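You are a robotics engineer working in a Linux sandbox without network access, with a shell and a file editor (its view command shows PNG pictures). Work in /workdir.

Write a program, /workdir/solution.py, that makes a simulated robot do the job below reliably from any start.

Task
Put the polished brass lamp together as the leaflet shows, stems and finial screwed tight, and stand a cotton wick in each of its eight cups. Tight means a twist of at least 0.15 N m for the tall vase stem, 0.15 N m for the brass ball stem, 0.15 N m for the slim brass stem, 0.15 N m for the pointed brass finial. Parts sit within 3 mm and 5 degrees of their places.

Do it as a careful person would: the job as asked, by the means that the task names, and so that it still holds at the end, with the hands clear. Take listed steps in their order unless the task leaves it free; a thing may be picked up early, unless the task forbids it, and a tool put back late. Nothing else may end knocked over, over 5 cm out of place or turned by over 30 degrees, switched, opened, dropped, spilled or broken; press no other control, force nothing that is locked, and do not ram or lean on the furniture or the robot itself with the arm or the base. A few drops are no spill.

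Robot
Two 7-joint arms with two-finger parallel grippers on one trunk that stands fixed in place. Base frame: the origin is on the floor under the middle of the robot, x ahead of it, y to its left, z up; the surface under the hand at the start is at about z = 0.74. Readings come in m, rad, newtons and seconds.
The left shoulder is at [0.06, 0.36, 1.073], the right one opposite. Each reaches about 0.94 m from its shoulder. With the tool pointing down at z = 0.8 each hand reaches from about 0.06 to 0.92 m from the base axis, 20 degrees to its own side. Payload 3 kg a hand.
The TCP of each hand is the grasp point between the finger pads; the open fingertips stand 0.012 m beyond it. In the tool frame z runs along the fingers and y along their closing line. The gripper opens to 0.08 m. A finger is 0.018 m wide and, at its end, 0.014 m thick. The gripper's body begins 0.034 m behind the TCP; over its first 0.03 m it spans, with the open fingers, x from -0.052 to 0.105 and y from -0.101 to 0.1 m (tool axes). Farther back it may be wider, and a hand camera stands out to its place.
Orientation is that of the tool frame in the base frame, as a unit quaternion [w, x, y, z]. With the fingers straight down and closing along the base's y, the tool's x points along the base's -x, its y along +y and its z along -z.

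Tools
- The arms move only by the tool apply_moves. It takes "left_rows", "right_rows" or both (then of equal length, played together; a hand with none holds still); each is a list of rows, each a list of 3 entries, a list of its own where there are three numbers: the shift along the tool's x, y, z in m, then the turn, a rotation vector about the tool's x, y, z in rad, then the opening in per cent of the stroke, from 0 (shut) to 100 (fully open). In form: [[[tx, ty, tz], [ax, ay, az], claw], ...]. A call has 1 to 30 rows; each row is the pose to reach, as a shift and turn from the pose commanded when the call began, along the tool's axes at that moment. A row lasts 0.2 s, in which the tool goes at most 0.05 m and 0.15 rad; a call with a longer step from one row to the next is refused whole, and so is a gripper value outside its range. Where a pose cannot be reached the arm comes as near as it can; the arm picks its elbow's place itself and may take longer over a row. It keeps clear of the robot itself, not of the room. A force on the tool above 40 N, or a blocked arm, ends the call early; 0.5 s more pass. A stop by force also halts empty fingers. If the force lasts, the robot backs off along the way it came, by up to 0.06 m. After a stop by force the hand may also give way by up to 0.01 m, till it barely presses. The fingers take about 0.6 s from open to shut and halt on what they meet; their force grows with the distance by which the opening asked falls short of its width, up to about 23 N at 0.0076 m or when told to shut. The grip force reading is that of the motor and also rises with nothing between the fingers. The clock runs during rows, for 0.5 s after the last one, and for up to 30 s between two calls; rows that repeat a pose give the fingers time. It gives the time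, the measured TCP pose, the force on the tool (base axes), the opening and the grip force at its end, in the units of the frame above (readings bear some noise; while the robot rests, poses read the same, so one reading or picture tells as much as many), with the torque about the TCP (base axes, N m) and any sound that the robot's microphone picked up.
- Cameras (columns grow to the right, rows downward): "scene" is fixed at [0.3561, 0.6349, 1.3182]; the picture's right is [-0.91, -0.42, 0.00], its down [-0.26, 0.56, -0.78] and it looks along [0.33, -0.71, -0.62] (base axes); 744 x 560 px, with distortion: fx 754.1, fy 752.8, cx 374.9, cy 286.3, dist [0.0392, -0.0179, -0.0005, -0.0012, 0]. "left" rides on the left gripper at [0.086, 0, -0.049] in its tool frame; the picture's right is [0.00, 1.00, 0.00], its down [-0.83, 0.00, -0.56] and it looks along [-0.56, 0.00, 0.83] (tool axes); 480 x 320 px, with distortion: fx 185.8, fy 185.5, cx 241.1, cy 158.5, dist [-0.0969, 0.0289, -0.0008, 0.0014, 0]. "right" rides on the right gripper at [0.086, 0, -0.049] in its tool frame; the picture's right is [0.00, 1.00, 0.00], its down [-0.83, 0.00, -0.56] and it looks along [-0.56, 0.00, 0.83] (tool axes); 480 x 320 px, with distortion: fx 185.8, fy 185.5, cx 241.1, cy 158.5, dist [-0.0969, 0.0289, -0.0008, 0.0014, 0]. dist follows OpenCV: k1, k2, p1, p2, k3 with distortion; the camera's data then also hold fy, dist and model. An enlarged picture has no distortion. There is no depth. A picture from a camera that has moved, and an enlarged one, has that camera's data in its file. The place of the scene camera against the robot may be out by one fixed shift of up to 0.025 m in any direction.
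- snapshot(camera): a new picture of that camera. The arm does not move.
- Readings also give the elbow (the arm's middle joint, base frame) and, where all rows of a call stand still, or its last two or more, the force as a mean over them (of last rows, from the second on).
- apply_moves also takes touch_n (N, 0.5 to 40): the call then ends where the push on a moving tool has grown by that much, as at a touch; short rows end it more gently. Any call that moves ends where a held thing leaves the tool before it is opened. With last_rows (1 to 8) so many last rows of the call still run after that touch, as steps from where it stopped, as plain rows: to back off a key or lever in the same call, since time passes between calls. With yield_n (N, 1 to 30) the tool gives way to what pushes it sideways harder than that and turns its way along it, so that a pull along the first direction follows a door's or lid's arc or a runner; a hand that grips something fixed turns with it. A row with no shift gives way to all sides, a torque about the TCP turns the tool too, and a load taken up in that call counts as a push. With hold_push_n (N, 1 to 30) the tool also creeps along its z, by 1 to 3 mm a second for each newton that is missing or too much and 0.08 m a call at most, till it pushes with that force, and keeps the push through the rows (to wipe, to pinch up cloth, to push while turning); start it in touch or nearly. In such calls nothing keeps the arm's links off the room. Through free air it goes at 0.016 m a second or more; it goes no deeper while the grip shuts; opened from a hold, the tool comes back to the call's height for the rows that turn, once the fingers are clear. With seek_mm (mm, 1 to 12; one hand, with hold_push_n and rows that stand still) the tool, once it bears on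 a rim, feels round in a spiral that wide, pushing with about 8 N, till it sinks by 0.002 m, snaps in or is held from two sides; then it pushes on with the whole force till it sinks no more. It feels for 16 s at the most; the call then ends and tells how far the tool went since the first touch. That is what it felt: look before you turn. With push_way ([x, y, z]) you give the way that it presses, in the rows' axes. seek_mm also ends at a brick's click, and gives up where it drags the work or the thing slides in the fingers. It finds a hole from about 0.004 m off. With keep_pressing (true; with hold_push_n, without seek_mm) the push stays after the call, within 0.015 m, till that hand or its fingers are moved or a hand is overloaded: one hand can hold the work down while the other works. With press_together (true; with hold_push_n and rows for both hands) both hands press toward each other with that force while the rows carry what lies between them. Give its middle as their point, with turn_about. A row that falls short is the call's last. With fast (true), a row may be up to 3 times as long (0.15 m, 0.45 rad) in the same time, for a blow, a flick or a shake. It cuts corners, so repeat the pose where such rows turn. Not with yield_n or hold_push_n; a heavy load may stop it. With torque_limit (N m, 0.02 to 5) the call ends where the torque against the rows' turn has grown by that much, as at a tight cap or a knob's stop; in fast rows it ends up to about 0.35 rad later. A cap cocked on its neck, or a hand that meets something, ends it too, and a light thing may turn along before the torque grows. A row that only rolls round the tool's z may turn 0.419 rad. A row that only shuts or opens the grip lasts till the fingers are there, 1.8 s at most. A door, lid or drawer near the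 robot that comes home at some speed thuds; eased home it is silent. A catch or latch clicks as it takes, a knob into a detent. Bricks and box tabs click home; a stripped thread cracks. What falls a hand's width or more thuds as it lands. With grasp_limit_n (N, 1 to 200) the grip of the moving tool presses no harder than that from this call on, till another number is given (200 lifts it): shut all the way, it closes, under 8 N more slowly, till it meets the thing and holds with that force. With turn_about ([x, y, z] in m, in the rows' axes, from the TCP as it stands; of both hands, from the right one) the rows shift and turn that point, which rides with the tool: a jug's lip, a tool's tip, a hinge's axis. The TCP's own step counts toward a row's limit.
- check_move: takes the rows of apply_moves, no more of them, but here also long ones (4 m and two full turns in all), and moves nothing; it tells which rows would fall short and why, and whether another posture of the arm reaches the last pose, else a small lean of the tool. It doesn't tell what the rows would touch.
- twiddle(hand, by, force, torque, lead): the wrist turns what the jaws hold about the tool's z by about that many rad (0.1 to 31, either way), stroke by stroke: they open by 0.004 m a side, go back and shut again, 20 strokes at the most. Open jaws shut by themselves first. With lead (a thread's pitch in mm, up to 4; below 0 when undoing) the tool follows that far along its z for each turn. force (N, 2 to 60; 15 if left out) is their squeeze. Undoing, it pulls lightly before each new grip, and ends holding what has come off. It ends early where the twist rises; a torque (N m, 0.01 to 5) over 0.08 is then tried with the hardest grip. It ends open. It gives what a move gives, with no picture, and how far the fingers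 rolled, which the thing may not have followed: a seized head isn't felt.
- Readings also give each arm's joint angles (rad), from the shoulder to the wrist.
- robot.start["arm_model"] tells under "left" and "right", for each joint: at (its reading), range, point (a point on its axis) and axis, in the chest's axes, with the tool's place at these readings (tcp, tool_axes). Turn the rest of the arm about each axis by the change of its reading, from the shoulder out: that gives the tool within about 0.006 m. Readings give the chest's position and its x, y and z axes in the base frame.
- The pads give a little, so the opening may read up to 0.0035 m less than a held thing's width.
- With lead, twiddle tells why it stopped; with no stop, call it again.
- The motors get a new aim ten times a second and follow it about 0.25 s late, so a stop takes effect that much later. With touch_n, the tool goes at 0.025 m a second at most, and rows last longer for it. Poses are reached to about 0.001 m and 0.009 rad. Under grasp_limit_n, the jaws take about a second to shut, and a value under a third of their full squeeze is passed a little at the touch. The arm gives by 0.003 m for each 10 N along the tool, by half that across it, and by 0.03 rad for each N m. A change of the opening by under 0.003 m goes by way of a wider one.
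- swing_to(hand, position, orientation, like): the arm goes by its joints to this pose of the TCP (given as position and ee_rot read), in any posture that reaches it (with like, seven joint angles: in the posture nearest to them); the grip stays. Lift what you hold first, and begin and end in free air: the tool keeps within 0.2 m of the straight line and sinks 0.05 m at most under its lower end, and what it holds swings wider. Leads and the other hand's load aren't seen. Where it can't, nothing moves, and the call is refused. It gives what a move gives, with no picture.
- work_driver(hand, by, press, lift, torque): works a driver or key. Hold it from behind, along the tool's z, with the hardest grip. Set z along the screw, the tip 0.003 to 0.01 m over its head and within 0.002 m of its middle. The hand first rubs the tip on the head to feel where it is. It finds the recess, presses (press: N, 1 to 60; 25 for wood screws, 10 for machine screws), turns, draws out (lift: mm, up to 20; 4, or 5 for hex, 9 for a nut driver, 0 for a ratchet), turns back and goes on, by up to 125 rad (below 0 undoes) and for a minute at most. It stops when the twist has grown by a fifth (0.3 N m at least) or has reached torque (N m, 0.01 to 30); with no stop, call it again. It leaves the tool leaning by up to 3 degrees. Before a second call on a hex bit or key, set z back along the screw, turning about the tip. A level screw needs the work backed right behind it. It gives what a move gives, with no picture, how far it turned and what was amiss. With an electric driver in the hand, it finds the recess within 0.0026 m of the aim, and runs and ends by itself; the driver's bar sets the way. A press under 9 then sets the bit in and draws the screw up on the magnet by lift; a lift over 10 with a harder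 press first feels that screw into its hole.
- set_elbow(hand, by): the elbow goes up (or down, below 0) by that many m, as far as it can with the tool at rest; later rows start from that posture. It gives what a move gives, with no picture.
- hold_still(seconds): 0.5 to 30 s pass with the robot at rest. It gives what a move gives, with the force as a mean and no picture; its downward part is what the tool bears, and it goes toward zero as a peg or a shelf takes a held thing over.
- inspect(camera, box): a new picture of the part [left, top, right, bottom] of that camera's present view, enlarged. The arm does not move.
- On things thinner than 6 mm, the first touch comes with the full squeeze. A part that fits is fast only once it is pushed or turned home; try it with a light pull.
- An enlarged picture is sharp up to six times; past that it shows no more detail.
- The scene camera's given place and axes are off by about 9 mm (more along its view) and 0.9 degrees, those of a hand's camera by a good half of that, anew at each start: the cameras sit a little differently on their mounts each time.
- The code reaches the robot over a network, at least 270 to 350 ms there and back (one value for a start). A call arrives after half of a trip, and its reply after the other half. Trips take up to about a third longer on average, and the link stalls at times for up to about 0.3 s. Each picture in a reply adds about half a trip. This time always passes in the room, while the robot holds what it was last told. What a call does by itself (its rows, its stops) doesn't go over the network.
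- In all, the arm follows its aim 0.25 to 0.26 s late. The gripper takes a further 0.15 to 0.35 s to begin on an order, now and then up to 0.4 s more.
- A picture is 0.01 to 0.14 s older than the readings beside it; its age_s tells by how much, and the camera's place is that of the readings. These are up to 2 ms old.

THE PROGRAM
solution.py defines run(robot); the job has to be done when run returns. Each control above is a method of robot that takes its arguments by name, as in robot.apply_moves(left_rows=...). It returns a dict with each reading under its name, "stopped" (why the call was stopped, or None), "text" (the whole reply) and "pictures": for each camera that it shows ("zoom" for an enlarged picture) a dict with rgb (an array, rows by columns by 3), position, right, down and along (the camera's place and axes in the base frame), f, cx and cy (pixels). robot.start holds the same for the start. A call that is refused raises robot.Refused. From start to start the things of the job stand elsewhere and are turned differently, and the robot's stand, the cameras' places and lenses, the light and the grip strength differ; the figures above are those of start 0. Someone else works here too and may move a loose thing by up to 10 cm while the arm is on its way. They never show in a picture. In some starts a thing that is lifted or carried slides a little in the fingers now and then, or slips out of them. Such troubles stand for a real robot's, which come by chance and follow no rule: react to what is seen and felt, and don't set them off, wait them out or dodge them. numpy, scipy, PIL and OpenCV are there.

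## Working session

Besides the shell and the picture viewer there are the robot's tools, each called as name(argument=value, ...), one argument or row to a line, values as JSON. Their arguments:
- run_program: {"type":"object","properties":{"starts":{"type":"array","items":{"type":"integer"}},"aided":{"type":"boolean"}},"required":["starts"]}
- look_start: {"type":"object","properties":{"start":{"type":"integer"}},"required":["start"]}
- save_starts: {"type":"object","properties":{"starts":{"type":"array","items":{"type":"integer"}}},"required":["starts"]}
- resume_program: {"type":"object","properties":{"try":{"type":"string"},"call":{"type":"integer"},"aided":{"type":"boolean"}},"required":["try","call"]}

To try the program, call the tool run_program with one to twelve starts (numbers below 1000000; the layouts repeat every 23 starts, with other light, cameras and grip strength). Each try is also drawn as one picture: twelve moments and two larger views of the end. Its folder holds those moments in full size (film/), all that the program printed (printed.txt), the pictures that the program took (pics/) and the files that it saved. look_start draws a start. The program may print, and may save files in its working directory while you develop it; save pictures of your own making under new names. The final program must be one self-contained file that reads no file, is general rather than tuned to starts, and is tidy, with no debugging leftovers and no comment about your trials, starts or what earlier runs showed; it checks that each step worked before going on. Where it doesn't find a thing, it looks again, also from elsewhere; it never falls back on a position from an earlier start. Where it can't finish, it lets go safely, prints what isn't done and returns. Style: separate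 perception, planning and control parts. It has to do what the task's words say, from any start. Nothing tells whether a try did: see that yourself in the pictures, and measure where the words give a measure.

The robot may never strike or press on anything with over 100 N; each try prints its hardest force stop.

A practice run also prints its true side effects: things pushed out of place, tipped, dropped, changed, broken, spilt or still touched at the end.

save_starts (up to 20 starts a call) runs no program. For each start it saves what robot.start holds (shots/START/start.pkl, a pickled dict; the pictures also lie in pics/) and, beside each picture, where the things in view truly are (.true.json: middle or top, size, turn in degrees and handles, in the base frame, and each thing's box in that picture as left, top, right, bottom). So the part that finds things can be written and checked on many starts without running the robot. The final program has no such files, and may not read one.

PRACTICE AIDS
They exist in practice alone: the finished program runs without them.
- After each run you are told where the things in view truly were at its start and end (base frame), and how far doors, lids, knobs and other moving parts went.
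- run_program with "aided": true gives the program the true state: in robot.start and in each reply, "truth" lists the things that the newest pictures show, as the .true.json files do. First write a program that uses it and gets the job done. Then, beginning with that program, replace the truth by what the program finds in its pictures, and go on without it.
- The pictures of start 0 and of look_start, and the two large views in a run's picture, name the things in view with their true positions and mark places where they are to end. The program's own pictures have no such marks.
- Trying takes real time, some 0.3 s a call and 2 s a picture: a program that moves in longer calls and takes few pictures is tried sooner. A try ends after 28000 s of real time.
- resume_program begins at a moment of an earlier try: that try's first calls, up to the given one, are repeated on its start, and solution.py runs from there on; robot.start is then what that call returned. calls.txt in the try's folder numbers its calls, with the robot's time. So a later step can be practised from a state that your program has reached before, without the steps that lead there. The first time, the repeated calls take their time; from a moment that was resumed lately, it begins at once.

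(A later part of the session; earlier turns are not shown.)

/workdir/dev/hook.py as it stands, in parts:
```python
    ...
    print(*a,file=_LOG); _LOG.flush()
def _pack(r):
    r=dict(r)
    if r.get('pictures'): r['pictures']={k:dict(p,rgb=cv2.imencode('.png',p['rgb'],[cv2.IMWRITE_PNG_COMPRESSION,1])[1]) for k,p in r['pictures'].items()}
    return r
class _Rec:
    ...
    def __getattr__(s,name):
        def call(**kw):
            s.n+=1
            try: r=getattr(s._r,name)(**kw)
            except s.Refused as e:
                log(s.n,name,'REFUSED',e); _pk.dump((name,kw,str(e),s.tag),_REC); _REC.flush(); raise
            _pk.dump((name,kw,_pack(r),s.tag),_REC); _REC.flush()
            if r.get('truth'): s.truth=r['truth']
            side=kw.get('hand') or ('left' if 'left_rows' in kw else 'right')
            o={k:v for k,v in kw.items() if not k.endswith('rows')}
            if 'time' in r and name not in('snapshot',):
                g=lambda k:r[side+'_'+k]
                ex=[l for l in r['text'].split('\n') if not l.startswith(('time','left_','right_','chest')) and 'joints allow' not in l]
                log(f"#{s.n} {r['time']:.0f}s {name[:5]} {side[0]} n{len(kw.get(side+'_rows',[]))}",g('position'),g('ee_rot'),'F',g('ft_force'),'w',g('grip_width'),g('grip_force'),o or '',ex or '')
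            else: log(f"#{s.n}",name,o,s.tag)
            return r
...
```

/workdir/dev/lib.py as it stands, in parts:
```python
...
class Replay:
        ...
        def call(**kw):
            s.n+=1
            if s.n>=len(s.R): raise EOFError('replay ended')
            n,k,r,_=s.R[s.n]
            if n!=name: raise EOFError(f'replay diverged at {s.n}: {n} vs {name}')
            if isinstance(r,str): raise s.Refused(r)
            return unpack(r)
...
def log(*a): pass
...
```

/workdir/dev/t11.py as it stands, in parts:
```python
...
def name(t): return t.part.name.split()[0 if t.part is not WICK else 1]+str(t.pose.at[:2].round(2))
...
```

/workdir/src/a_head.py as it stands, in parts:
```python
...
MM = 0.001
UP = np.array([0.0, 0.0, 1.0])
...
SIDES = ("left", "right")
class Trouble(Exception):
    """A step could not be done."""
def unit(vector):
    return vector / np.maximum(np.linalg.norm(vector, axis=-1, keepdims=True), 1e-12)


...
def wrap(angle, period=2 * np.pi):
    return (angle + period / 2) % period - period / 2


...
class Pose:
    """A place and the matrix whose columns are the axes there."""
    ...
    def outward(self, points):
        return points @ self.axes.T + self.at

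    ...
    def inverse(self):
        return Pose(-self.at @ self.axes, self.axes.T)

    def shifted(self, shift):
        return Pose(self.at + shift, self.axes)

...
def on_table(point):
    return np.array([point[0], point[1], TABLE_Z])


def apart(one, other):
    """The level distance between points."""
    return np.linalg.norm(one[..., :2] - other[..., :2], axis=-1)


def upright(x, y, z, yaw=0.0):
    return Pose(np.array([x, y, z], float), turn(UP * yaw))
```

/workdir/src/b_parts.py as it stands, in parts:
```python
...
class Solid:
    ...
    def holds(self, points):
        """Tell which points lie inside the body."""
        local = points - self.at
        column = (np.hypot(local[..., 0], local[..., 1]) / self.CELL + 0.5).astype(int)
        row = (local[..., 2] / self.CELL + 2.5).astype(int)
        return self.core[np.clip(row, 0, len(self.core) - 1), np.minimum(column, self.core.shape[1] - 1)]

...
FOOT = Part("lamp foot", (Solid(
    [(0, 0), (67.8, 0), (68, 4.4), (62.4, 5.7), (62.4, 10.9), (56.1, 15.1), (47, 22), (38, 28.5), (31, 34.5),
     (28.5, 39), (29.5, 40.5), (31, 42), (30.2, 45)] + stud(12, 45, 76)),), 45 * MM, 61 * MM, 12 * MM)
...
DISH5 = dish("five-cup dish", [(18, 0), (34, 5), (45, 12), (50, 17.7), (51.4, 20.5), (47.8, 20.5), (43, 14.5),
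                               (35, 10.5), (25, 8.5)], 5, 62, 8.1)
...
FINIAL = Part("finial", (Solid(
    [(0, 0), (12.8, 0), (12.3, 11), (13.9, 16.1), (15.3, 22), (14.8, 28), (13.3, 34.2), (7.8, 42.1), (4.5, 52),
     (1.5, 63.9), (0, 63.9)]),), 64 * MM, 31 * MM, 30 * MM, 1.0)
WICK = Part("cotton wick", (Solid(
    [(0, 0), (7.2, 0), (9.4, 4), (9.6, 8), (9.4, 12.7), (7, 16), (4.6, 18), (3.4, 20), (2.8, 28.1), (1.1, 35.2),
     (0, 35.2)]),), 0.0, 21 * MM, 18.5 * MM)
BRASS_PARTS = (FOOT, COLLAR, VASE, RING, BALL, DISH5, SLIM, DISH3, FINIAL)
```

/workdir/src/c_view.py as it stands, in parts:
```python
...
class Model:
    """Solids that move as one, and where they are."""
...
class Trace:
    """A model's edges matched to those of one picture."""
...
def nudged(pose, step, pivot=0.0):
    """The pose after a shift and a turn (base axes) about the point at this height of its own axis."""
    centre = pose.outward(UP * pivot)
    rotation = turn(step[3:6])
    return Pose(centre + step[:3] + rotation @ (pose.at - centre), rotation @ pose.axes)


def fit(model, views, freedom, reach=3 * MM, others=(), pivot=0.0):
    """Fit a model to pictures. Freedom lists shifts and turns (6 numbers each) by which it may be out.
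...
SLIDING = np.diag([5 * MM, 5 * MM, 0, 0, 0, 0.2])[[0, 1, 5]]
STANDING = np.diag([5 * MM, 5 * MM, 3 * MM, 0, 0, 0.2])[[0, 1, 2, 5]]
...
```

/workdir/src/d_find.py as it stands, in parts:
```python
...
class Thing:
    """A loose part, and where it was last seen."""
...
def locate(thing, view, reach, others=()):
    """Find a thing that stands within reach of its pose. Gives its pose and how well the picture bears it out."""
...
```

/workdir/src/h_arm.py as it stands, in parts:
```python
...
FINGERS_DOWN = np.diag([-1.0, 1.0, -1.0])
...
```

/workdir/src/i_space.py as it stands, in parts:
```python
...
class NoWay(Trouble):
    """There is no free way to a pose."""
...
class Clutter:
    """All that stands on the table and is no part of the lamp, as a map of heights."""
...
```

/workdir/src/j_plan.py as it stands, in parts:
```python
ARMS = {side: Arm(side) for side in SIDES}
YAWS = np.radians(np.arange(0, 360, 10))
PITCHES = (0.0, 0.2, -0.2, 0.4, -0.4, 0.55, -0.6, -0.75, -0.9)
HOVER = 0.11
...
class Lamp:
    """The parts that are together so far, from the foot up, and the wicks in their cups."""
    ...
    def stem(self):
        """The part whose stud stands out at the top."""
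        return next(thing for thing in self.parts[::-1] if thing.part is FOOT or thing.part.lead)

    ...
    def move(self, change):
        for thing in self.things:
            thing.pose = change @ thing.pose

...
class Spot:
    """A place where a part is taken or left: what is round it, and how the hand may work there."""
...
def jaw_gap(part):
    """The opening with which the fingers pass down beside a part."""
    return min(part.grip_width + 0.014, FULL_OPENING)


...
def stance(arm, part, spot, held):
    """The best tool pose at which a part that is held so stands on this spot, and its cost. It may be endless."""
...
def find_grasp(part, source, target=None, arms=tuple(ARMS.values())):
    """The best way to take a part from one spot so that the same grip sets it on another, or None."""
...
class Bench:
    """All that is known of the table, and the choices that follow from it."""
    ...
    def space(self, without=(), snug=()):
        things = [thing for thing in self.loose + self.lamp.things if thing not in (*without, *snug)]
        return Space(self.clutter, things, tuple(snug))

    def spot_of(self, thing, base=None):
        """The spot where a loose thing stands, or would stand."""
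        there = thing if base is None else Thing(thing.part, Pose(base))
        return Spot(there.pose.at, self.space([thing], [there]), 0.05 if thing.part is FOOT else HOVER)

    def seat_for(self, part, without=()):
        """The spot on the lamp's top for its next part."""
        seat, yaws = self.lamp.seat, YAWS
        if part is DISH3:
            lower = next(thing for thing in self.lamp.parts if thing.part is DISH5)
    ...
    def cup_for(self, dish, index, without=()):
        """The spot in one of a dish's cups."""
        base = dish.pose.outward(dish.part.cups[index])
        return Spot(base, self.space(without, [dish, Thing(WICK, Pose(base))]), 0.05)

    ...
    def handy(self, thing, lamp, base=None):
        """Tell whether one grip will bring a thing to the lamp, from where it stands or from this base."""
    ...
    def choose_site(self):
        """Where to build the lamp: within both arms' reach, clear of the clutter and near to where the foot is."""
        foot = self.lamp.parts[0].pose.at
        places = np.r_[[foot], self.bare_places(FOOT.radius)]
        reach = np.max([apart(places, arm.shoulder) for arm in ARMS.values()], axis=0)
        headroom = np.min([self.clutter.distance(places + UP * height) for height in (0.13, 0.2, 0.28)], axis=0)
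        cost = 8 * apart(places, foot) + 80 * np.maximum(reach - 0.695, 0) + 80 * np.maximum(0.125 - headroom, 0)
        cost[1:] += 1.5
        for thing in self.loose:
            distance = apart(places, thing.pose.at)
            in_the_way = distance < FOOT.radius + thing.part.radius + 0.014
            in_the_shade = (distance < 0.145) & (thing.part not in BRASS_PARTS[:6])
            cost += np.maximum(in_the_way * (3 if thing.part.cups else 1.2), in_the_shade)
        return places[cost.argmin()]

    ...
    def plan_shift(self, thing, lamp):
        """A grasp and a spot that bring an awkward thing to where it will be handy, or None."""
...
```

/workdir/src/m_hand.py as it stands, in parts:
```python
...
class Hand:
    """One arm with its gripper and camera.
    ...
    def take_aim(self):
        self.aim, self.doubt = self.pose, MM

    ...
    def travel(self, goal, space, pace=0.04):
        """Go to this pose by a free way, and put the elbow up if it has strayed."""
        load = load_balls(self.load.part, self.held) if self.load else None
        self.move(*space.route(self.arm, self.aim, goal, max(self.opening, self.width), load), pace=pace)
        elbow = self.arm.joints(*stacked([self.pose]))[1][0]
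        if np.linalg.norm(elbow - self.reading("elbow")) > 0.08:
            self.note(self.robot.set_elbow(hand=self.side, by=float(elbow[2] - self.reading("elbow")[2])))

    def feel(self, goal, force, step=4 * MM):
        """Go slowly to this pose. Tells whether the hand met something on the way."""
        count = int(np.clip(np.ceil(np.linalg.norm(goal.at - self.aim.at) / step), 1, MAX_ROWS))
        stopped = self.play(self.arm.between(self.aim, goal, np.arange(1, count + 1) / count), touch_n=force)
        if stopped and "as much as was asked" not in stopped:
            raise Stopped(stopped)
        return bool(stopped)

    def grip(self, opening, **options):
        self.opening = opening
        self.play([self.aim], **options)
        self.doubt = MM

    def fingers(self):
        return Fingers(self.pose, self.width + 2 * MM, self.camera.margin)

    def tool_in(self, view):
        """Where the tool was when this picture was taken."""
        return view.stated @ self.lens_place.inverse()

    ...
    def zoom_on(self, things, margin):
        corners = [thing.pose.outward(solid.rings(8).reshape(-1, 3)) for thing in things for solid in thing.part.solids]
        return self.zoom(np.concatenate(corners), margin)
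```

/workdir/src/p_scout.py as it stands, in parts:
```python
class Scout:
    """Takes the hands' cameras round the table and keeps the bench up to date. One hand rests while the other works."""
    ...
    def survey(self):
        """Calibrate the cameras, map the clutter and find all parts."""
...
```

```bash
cd /workdir; python - <<'E'
p='src/j_plan.py'; s=open(p).read()
s=s.replace("PITCHES = (0.0, 0.2, -0.2, 0.4, -0.4, 0.55, -0.6, -0.75, -0.9)","PITCHES = (0.0, 0.2, -0.2, 0.4, -0.4, 0.55, -0.6, 0.7, -0.75, 0.85, -0.9)")
a=s.index("        cost = 8 * apart(places, foot)"); b=s.index("        return places[cost.argmin()]")
s=s[:a]+'''        excess = np.maximum([reach - 0.695, abs(places[:, 1]) - 0.09, 0.5 - places[:, 0], 0.125 - headroom], 0).sum(0)
        cost = 8 * apart(places, foot) + 80 * excess
        cost[1:] += 1.5
        for thing in self.loose:
            in_the_way = apart(places, thing.pose.at) < FOOT.radius + thing.part.radius + 0.014
            shaded = np.full(len(places), thing.part not in BRASS_PARTS[:6])
            for arm in ARMS.values():
                wrist = thing.pose.at + 0.09 * unit(on_table(arm.shoulder) - thing.pose.at)
                if apart(thing.pose.at, arm.shoulder) < 0.78:
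                    shaded &= np.minimum(apart(places, thing.pose.at), apart(places, wrist) - 0.04) < 0.14
            cost += np.maximum(in_the_way * (3 if thing.part.cups else 1.2), shaded)
'''+s[b:]
s=s.replace('''        there = thing if base is None else Thing(thing.part, Pose(base))
        return Spot(there.pose.at, self.space([thing], [there]), 0.05 if thing.part is FOOT else HOVER)
''','''        there = thing if base is None else Thing(thing.part, Pose(base))
        spot = Spot(there.pose.at, self.space([thing], [there]), 0.05 if thing.part is FOOT else HOVER)
        if base is None and thing.part.cups:
            sector = 2 * np.pi / len(thing.part.cups)
            spot.yaws = YAWS[abs(wrap(YAWS - thing.pose.yaw, sector)) < sector / 2 - 0.43]
        return spot
''').replace('''"""The spot where a loose thing stands, or would stand."""''','''"""The spot where a loose thing stands, or would stand. A dish is taken with the camera between two cups."""''')
open(p,'w').write(s)
p='src/b_parts.py'; s=open(p).read()
s=s.replace("0.0, 21 * MM, 18.5 * MM)","0.0, 19.5 * MM, 18.5 * MM)").replace("64 * MM, 31 * MM, 30 * MM, 1.0)","64 * MM, 32 * MM, 30 * MM, 1.0)")
open(p,'w').write(s)
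E
cat > src/r_work.py <<'E'


class Lost(Trouble):
    """A thing is not where it was thought to be."""


class Shifted(Trouble):
    """A thing was found off its place, so that the plan for it no longer holds."""


class HoleSearch:
    """A belief about where a stud truly is, which each miss with the bore narrows down."""

    def __init__(self, centre, capture):
        steps = np.arange(-3, 3.01, 0.2) * MM
        offsets = np.array([(x, y, 0) for x in steps for y in steps])
        spread = np.linalg.norm(offsets, axis=1)
        self.places, self.capture = centre + offsets, capture
        self.belief = np.exp(-0.5 * (spread / (0.45 * MM)) ** 2) + 0.03 * np.exp(-0.5 * (spread / (1.3 * MM)) ** 2)

    def catches(self, aims):
        return np.exp(-(apart(aims[..., None, :], self.places) / self.capture) ** 3)

    def best(self):
        return self.places[(self.catches(self.places) @ self.belief).argmax()]

    def missed(self, aim):
        self.belief *= 1 - 0.85 * self.catches(aim)


class Worker:
    """The skills of a hand with one part: taking it, standing it, putting it on the stud and screwing it."""

    TORQUE = 0.25

    def __init__(self, hand, bench):
        self.hand, self.bench = hand, bench

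    def around(self, thing):
        """The models that may hide this thing from the hand's camera."""
        near = [other for other in self.bench.loose + self.bench.lamp.things
                if other is not thing and apart(other.pose.at, thing.pose.at) < other.part.radius + 0.07
                and other.pose.at[2] + other.part.height > thing.pose.at[2] + 3 * MM]
        return [other.model for other in near]

    def sight(self, thing, reach):
        """Look closely at a thing and correct its pose. Gives the picture."""
        self.follow_load()
        view = self.hand.zoom_on([thing], reach + 5 * MM)
        self.follow_load(view)
        pose, support = locate(thing, view, reach, self.around(thing))
        note("sight", thing, pose, support)
        if support < 0.45:
            raise Lost(f"the {thing.part.name} is not where it was")
        thing.pose = pose
        return view

    def follow_load(self, view=None):
        hand = self.hand
        if hand.load:
            hand.load.pose = (hand.tool_in(view) if view else hand.pose) @ hand.held

    def take(self, thing, grasp, lift=HOVER):
        """Pick up a thing that stands, looking at it again on the way down."""
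        hand, part, planned = self.hand, thing.part, thing.pose.at

        def over(height):
            return grasp.pose.shifted(thing.pose.at - planned + UP * height)

        hand.opening = jaw_gap(part)
        hand.travel(over(HOVER), self.bench.space())
        views = [self.sight(thing, 0.02)]
        if apart(thing.pose.at, planned) > 6 * MM:
            raise Shifted(f"the {part.name} has moved")
        hand.move(over(0.036), pace=0.025)
        views.append(self.sight(thing, 4 * MM))
        pose, _ = fit(thing.model, views, STANDING, 2 * MM, self.around(thing))
        note("both", thing, pose, _)
        if abs(pose.at[2] - thing.pose.at[2]) > 2 * MM:
            thing.pose = Pose(pose.at, thing.pose.axes)
        if hand.feel(over(0), 6) and hand.pose.at[2] > over(3 * MM).at[2]:
            hand.move(over(HOVER), pace=0.02)
            raise Lost(f"the fingers met something on their way to the {part.name}")
        hand.grip(0, grasp_limit_n=8 if part is WICK else 200)
        if not -4.5 * MM < hand.width - part.grip_width < 3 * MM:
            hand.grip(jaw_gap(part))
            hand.move(over(HOVER), pace=0.02)
            raise Lost(f"the fingers did not shut on the {part.name}")
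        view = hand.zoom_on([thing], 6 * MM)
        pose, support = fit(thing.model, [view], SLIDING, 2 * MM, self.around(thing))
        note("gripped", thing, pose, support)
        thing.pose = pose if support > 0.35 else thing.pose
        hand.load, hand.held = thing, hand.tool_in(view).inverse() @ thing.pose
        note("held", thing, hand.held, support)
        hand.move(hand.aim.shifted(UP * 0.008), pace=0.004)
        hand.move(hand.aim.shifted(UP * (lift - 0.008)), pace=0.02)

    def check_hold(self):
        """See whether the part has slid in the fingers, and note how it sits now. Tells whether it has."""
        hand, thing = self.hand, self.hand.load
        self.follow_load()
        view = hand.zoom_on([thing], 0.012)
        self.follow_load(view)
        pose, support, before = refit_held(thing, hand.tool_in(view), view)
        shift = np.linalg.norm(pose.at - thing.pose.at)
        note("hold", thing, pose, support, before, shift, hand.tool_in(view).inverse() @ pose)
        if max(support, before) < 0.3:
            raise Lost(f"the {thing.part.name} can't be made out in the fingers")
        slid = shift > 0.7 * MM and support > before + 0.1
        if slid:
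            thing.pose, hand.held = pose, hand.tool_in(view).inverse() @ pose
        return slid

    def carry_to(self, spot, aside=0.0):
        """Carry the part to over this spot. Gives the turn with which it is to stand there."""
        hand, thing = self.hand, self.hand.load
        for _ in range(3):
            cost, pose = stance(hand.arm, thing.part, spot, hand.held)
            if cost == np.inf:
                raise NoWay(f"the {thing.part.name} can't be set down as it is held")
            hand.travel(pose.shifted(UP * spot.lift - aside * pose.axes[:, 0]), self.bench.space([thing]), 0.025)
            yaw = (pose @ hand.held).yaw
            if not self.check_hold():
                break
        return yaw

    def tool_for(self, base, yaw):
        return upright(*base, yaw) @ self.hand.held.inverse()

    def base_now(self):
        return (self.hand.pose @ self.hand.held).at

    def let_go(self, lift):
        """Open the fingers and rise clear of the part."""
        hand = self.hand
        self.follow_load()
        hand.grip(jaw_gap(hand.load.part))
        hand.load = None
        hand.move(hand.aim.shifted(UP * lift), pace=0.015)

    def stand(self, spot):
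        """Set the part down on the table."""
        hand, thing = self.hand, self.hand.load
        yaw = self.carry_to(spot)
        hand.move(self.tool_for(spot.base + UP * 0.009, yaw), pace=0.02)
        if thing.part is WICK:
            hand.feel(self.tool_for(spot.base + UP * 0.3 * MM, yaw), 3, 1.5 * MM)
        elif not hand.feel(self.tool_for(spot.base - UP * 0.008, yaw), 5, 1.5 * MM):
            raise Trouble(f"the {thing.part.name} found no ground")
        self.let_go(0.07)
        thing.pose = upright(*thing.pose.at[:2], spot.base[2], thing.pose.yaw)
        self.sight(thing, 6 * MM)

    def sight_lamp(self, top):
        """Look closely at this part of the lamp, and correct the whole lamp's place by it."""
        before = top.pose
        try:
            view = self.sight(top, 8 * MM)
            shift, turned = top.pose.at - before.at, top.pose.axes
        finally:
            top.pose = before
        self.bench.lamp.move(Pose(shift))
        top.pose = Pose(top.pose.at, turned)
        if np.linalg.norm(shift) > 5 * MM:
            raise Shifted("the lamp has moved")
        return view

    def stud_place(self):
        """Where the tip of the lamp's stud is."""
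        lamp = self.bench.lamp
        view = self.sight_lamp(lamp.parts[-1])
        if lamp.stem is not lamp.parts[-1]:
            pose, _ = fit(lamp.stem.model, [view], SLIDING[:2] * 0.06, MM, self.around(lamp.stem))
            note("stud", lamp.stem, pose, _)
            lamp.move(Pose(pose.at - lamp.stem.pose.at))
        return lamp.tip

    def hover(self, base, yaw, tolerance):
        """Come down to hold the part at this place, and do it again till the arm's own error is small."""
        correction = np.zeros(3)
        for _ in range(4):
            self.hand.move(*(self.tool_for(base + correction + UP * rise, yaw) for rise in (5 * MM, 0)), pace=0.008)
            error = (self.base_now() - base) * (1, 1, 0)
            note("hover", error)
            if np.linalg.norm(error) < tolerance:
                break
            correction -= 0.8 * error

    def thread_on(self, spot):
        """Lower the part over the lamp's stud till it rests."""
        hand, part = self.hand, self.hand.load.part
        yaw = self.carry_to(spot, 0.03 if part.cups else 0.0)
        tip = self.stud_place()
        stud_radius = self.bench.lamp.stem.part.solids[0].outline[-3, 0]
        search = HoleSearch(tip, 0.3 * stud_radius)
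        hand.move(self.tool_for(tip + UP * 0.025, yaw), pace=0.015)
        for _ in range(14):
            self.hover(search.best() + UP * 2 * MM, yaw, 0.5 * search.capture)
            blocked = hand.feel(hand.aim.shifted(-UP * 6 * MM), 2.5, 0.8 * MM)
            note("peck", blocked, self.base_now() - tip)
            if not blocked or self.base_now()[2] < tip[2] - 2.5 * MM:
                break
            search.missed(self.base_now())
            hand.move(hand.aim.shifted(UP * 4 * MM), pace=0.004)
            self.check_hold()
        else:
            raise Trouble(f"the {part.name} does not go over the stud")
        rest = self.bench.lamp.seat[2] + (5 * MM if part.lead else 0)
        hand.feel(hand.aim.shifted(UP * (rest - 3 * MM - self.base_now()[2])), 8, 2 * MM)
        note("rest", self.base_now() - tip, self.base_now()[2] - rest)

    def screw(self, thing):
        """Turn a part that sits on the stud till it is tight."""
        hand, part = self.hand, thing.part
        hand.opening = part.grip_width + 8 * MM
        hand.load = None
        hand.grip(hand.opening)
        for _ in range(4):
            reply = hand.twiddle(by=31, force=15, torque=self.TORQUE, lead=part.lead)
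            if "torque asked" in (reply["stopped"] or ""):
                return
        raise Trouble(f"the {part.name} does not come tight")

    def mount(self, spot):
        """Put the part on the lamp, screw it tight if it has a thread, and see that it sits."""
        thing, lamp = self.hand.load, self.bench.lamp
        self.thread_on(spot)
        self.follow_load()
        if thing.part.lead:
            self.screw(thing)
            self.hand.grip(jaw_gap(thing.part))
            self.hand.move(self.hand.aim.shifted(UP * 0.045), pace=0.015)
        else:
            self.let_go(0.06)
        seat = lamp.seat
        thing.pose = upright(*seat, thing.pose.yaw)
        self.bench.loose.remove(thing)
        lamp.parts.append(thing)
        self.sight(thing, 4 * MM)
        thing.pose = Pose(seat, thing.pose.axes)

    def set_wick(self, spot, dish, index):
        """Stand the wick in a cup."""
        hand, thing, lamp = self.hand, self.hand.load, self.bench.lamp
        yaw = self.carry_to(spot)
        self.sight_lamp(dish)
        floor = dish.pose.outward(dish.part.cups[index])
        self.hover(floor + UP * 0.009, yaw, 0.7 * MM)
        hand.feel(hand.aim.shifted(UP * (floor[2] + 1.0 * MM - self.base_now()[2])), 3, 1.5 * MM)
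        note("cup", self.base_now() - floor)
        self.let_go(0.045)
        thing.pose = Pose(floor)
        self.bench.loose.remove(thing)
        lamp.wicks.append(thing)
        self.sight(thing, 4 * MM)
E
cat > src/s_job.py <<'E'


class Job:
    def __init__(self, robot):
        readings = dict(robot.start)
        self.hands = {side: Hand(robot, side, readings) for side in SIDES}
        self.bench = Bench(Clutter())
        self.scout = Scout(self.hands, self.bench)
        self.vetted = set()

    def worker(self, arm):
        return Worker(self.scout.call(arm), self.bench)

    def shift(self, thing, grasp, target):
        worker = self.worker(grasp.arm)
        note("SHIFT", thing, grasp.pitch, target.base)
        worker.take(thing, grasp, target.lift)
        worker.stand(target)

    def persist(self, step, *arguments):
        for _ in range(3):
            try:
                return step(*arguments)
            except Shifted as trouble:
                note("RETRY", trouble)
        raise Trouble("no luck")

    def make_handy(self, thing, lamp):
        if self.bench.handy(thing, lamp):
            return self.vetted.add(thing)
        plan = self.bench.plan_shift(thing, lamp)
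        if plan:
            self.shift(thing, *plan)
            self.vetted.add(thing)

    def clear_the_way(self, lamp):
        for thing in sorted(self.bench.loose, key=lambda thing: apart(thing.pose.at, lamp.seat)):
            if thing not in self.vetted:
                self.persist(self.make_handy, thing, lamp)

    def settle_foot(self, site):
        foot = self.bench.lamp.parts[0]
        if apart(site, foot.pose.at) > 5 * MM:
            target = self.bench.spot_of(foot, site)
            self.shift(foot, find_grasp(FOOT, self.bench.spot_of(foot), target), target)

    def add_part(self, part):
        thing = next(thing for thing in self.bench.loose if thing.part is part)
        target = self.bench.seat_for(part, [thing])
        grasp = find_grasp(part, self.bench.spot_of(thing), target)
        note("PART", thing, grasp.arm.side, grasp.cost)
        worker = self.worker(grasp.arm)
        worker.take(thing, grasp)
        worker.mount(target)

    def add_wick(self, dish, index):
        options = []
        for thing in self.bench.loose:
            if thing.part is WICK:
                target = self.bench.cup_for(dish, index, [thing])
                grasp = find_grasp(WICK, self.bench.spot_of(thing), target)
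                if grasp:
                    options.append((grasp.cost, thing, grasp, target))
        _, thing, grasp, target = min(options, key=lambda option: option[0])
        note("WICK", thing, grasp.arm.side, grasp.pitch, grasp.cost)
        worker = self.worker(grasp.arm)
        worker.take(thing, grasp)
        worker.set_wick(target, dish, index)

    def do(self):
        bench = self.bench
        self.scout.survey()
        site = bench.choose_site()
        self.clear_the_way(Lamp([Thing(FOOT, Pose(site))]))
        self.persist(self.settle_foot, site)
        for part in BRASS_PARTS[1:]:
            self.clear_the_way(bench.lamp)
            self.persist(self.add_part, part)
            if part in (DISH5, FINIAL):
                dish = next(thing for thing in bench.lamp.parts[::-1] if thing.part.cups)
                for index in range(len(dish.part.cups)):
                    self.persist(self.add_wick, dish, index)
        for hand in self.hands.values():
            self.scout.rest(hand)


def run(robot):
    Job(robot).do()
E
cat >> src/d_find.py <<'E'


def refit_held(thing, tool, view):
    """Fit a part that may have slid or swung between the fingers. Gives its pose and the support now and before."""
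    x, y, z = tool.axes.T
    still = np.zeros(3)
    freedom = [[*x * 1.5 * MM, *still], [*z * 2 * MM, *still], [*y * 0.2 * MM, *still], [*still, *y * 0.08],
               [*still, *x * 0.015], [*still, *z * 0.05]]
    before = Trace(view, thing.model, MM).support(thing.pose)
    starts = [thing.pose]
    if before < 0.6:
        starts += [nudged(thing.pose, np.r_[z * slide, y * swing], thing.part.grip_height)
                   for slide in (0, 5 * MM) for swing in (-0.3, -0.12, 0, 0.12, 0.3)]
    results = [fit(Model(thing.part.solids, start), [view], freedom, 2.5 * MM, pivot=thing.part.grip_height)
               for start in starts]
    return *max(results, key=lambda result: result[1]), before
E
python - <<'E'
p='/workdir/src/m_hand.py'; s=open(p).read()
s=s.replace('''    def fingers(self):''','''    def twiddle(self, **options):
        reply = self.note(self.robot.twiddle(hand=self.side, **options))
        self.opening = self.width
        self.take_aim()
        return reply

    def fingers(self):''')
open(p,'w').write(s)
p='/workdir/dev/hook.py'; s=open(p).read()
s=s.replace("def _pack(r):",'''def _fmt(a):
    if isinstance(a,Thing): return a.part.name.replace(' ','_')+str((a.pose.at*1000).round(1))
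    if isinstance(a,Pose): return 'P'+str((a.at*1000).round(1))+str(np.degrees(Rotation.from_matrix(a.axes if a.axes[2,2]>0 else FINGERS_DOWN@a.axes).as_rotvec()).round(1))
    if isinstance(a,np.ndarray): return str((a*1000).round(2))
    if isinstance(a,float): return '%.4g'%a
    return str(a)
def note(*a): log('>',*map(_fmt,a))
np.set_printoptions(suppress=True)
def _pack(r):''')
s=s.replace('''            else: log(f"#{s.n}",name,o,s.tag)''','''            else: pass''')
s=s.replace('''log(f"#{s.n} {r['time']:.0f}s {name[:5]} {side[0]} n{len(kw.get(side+'_rows',[]))}",g('position'),g('ee_rot'),'F',g('ft_force'),'w',g('grip_width'),g('grip_force'),o or '',ex or '')''','''log(f"#{s.n} {r['time']:.0f}s {name[:5]} {side[0]} n{len(kw.get(side+'_rows',[]))}",g('position'),'F',g('ft_force'),'w',g('grip_width'),g('grip_force'),o or '',[e[:90] for e in ex] or '')''')
open(p,'w').write(s)
E
echo "def note(*a): pass" >> dev/lib.py
python dev/t11.py 1 2 16 18 | sed 's/np.float64//g; s/array//g' | cut -c1-330; dev/build.sh
```

```text
== 1 foot [0.767 0.022] site [0.52 0.09]
  shift finial[0.53 0.04] ('left', 0.0, (0.6), ([ 0.65, -0.09]))
  shift wick[0.61 0.06] ('right', 0.0, (0.58), ([ 0.56, -0.13]))
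  shift wick[ 0.59 -0.01] ('right', 0.0, (1.31), ([ 0.6 , -0.21]))
  shift wick[0.65 0.08] ('left', 0.0, (0.54), ([0.66, 0.25]))
  shift slim[0.85 0.32] ('left', 0.2, (0.71), ([0.79, 0.33]))
  shift wick[ 0.88 -0.24] None
  foot ('left', 0.2, (0.71)) 12.5
  shift wick[ 0.88 -0.24] None
2104 solution.pyTraceback (most recent call last):
  File "/workdir/dev/t11.py", line 33, in <module>
    b.space([w]).route(g.arm,g.pose.shifted(UP*HOVER),pose.shifted(UP*sp.lift),.02,load_balls(WICK,held))
    ~~~~~~~~~~~~~~~~~~^^^^^^^^^^^^^^^^^^^^^^^^^^^^^^^^^^^^^^^^^^^^^^^^^^^^^^^^^^^^^^^^^^^^^^^^^^^^^^^^^^^
  File "/workdir/src/i_space.py", line 150, in route
    raise NoWay(f"the {arm.side} arm finds no free way")
NoWay: the right arm finds no free way
```

```bash
cd /workdir; wc -l src/*; ls; ls dev tmp
```

```text
   82 src/a_head.py
  157 src/b_parts.py
  251 src/c_view.py
  216 src/d_find.py
   40 src/e_calib.py
  175 src/f_stereo.py
  134 src/h_arm.py
  151 src/i_space.py
  239 src/j_plan.py
  153 src/m_hand.py
  116 src/p_scout.py
  255 src/r_work.py
   88 src/s_job.py
 2057 total
__pycache__
dev
pics
runs
shots
solution.py
src
start0
tmp
dev:
base0.py
build.sh
e1.py
e2.py
e3.py
e4.py
geo.py
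hook.py
hull.py
hull2.py
lib.py
r1.py
refine.py
sheet.py
t1.py
t10.py
t11.py
t2.py
t3.py
t4.py
t5.py
t6.py
t7.py
t8.py
t9.py
x1.py
x2.py
x3.py

tmp:
P16.npy
P18.npy
P7.npy
a.png
b.png
b1.pkl
b16.pkl
b18.pkl
b2.pkl
b4.pkl
b7.pkl
k1.pkl
k16.pkl
k18.pkl
k2.pkl
k4.pkl
k7.pkl
ps.txt
s1.png
s2.png
sc0.png
sc1.png
sc2.png
sc3.png
sc4.png
sheet.png
z16.png
z8.png
```

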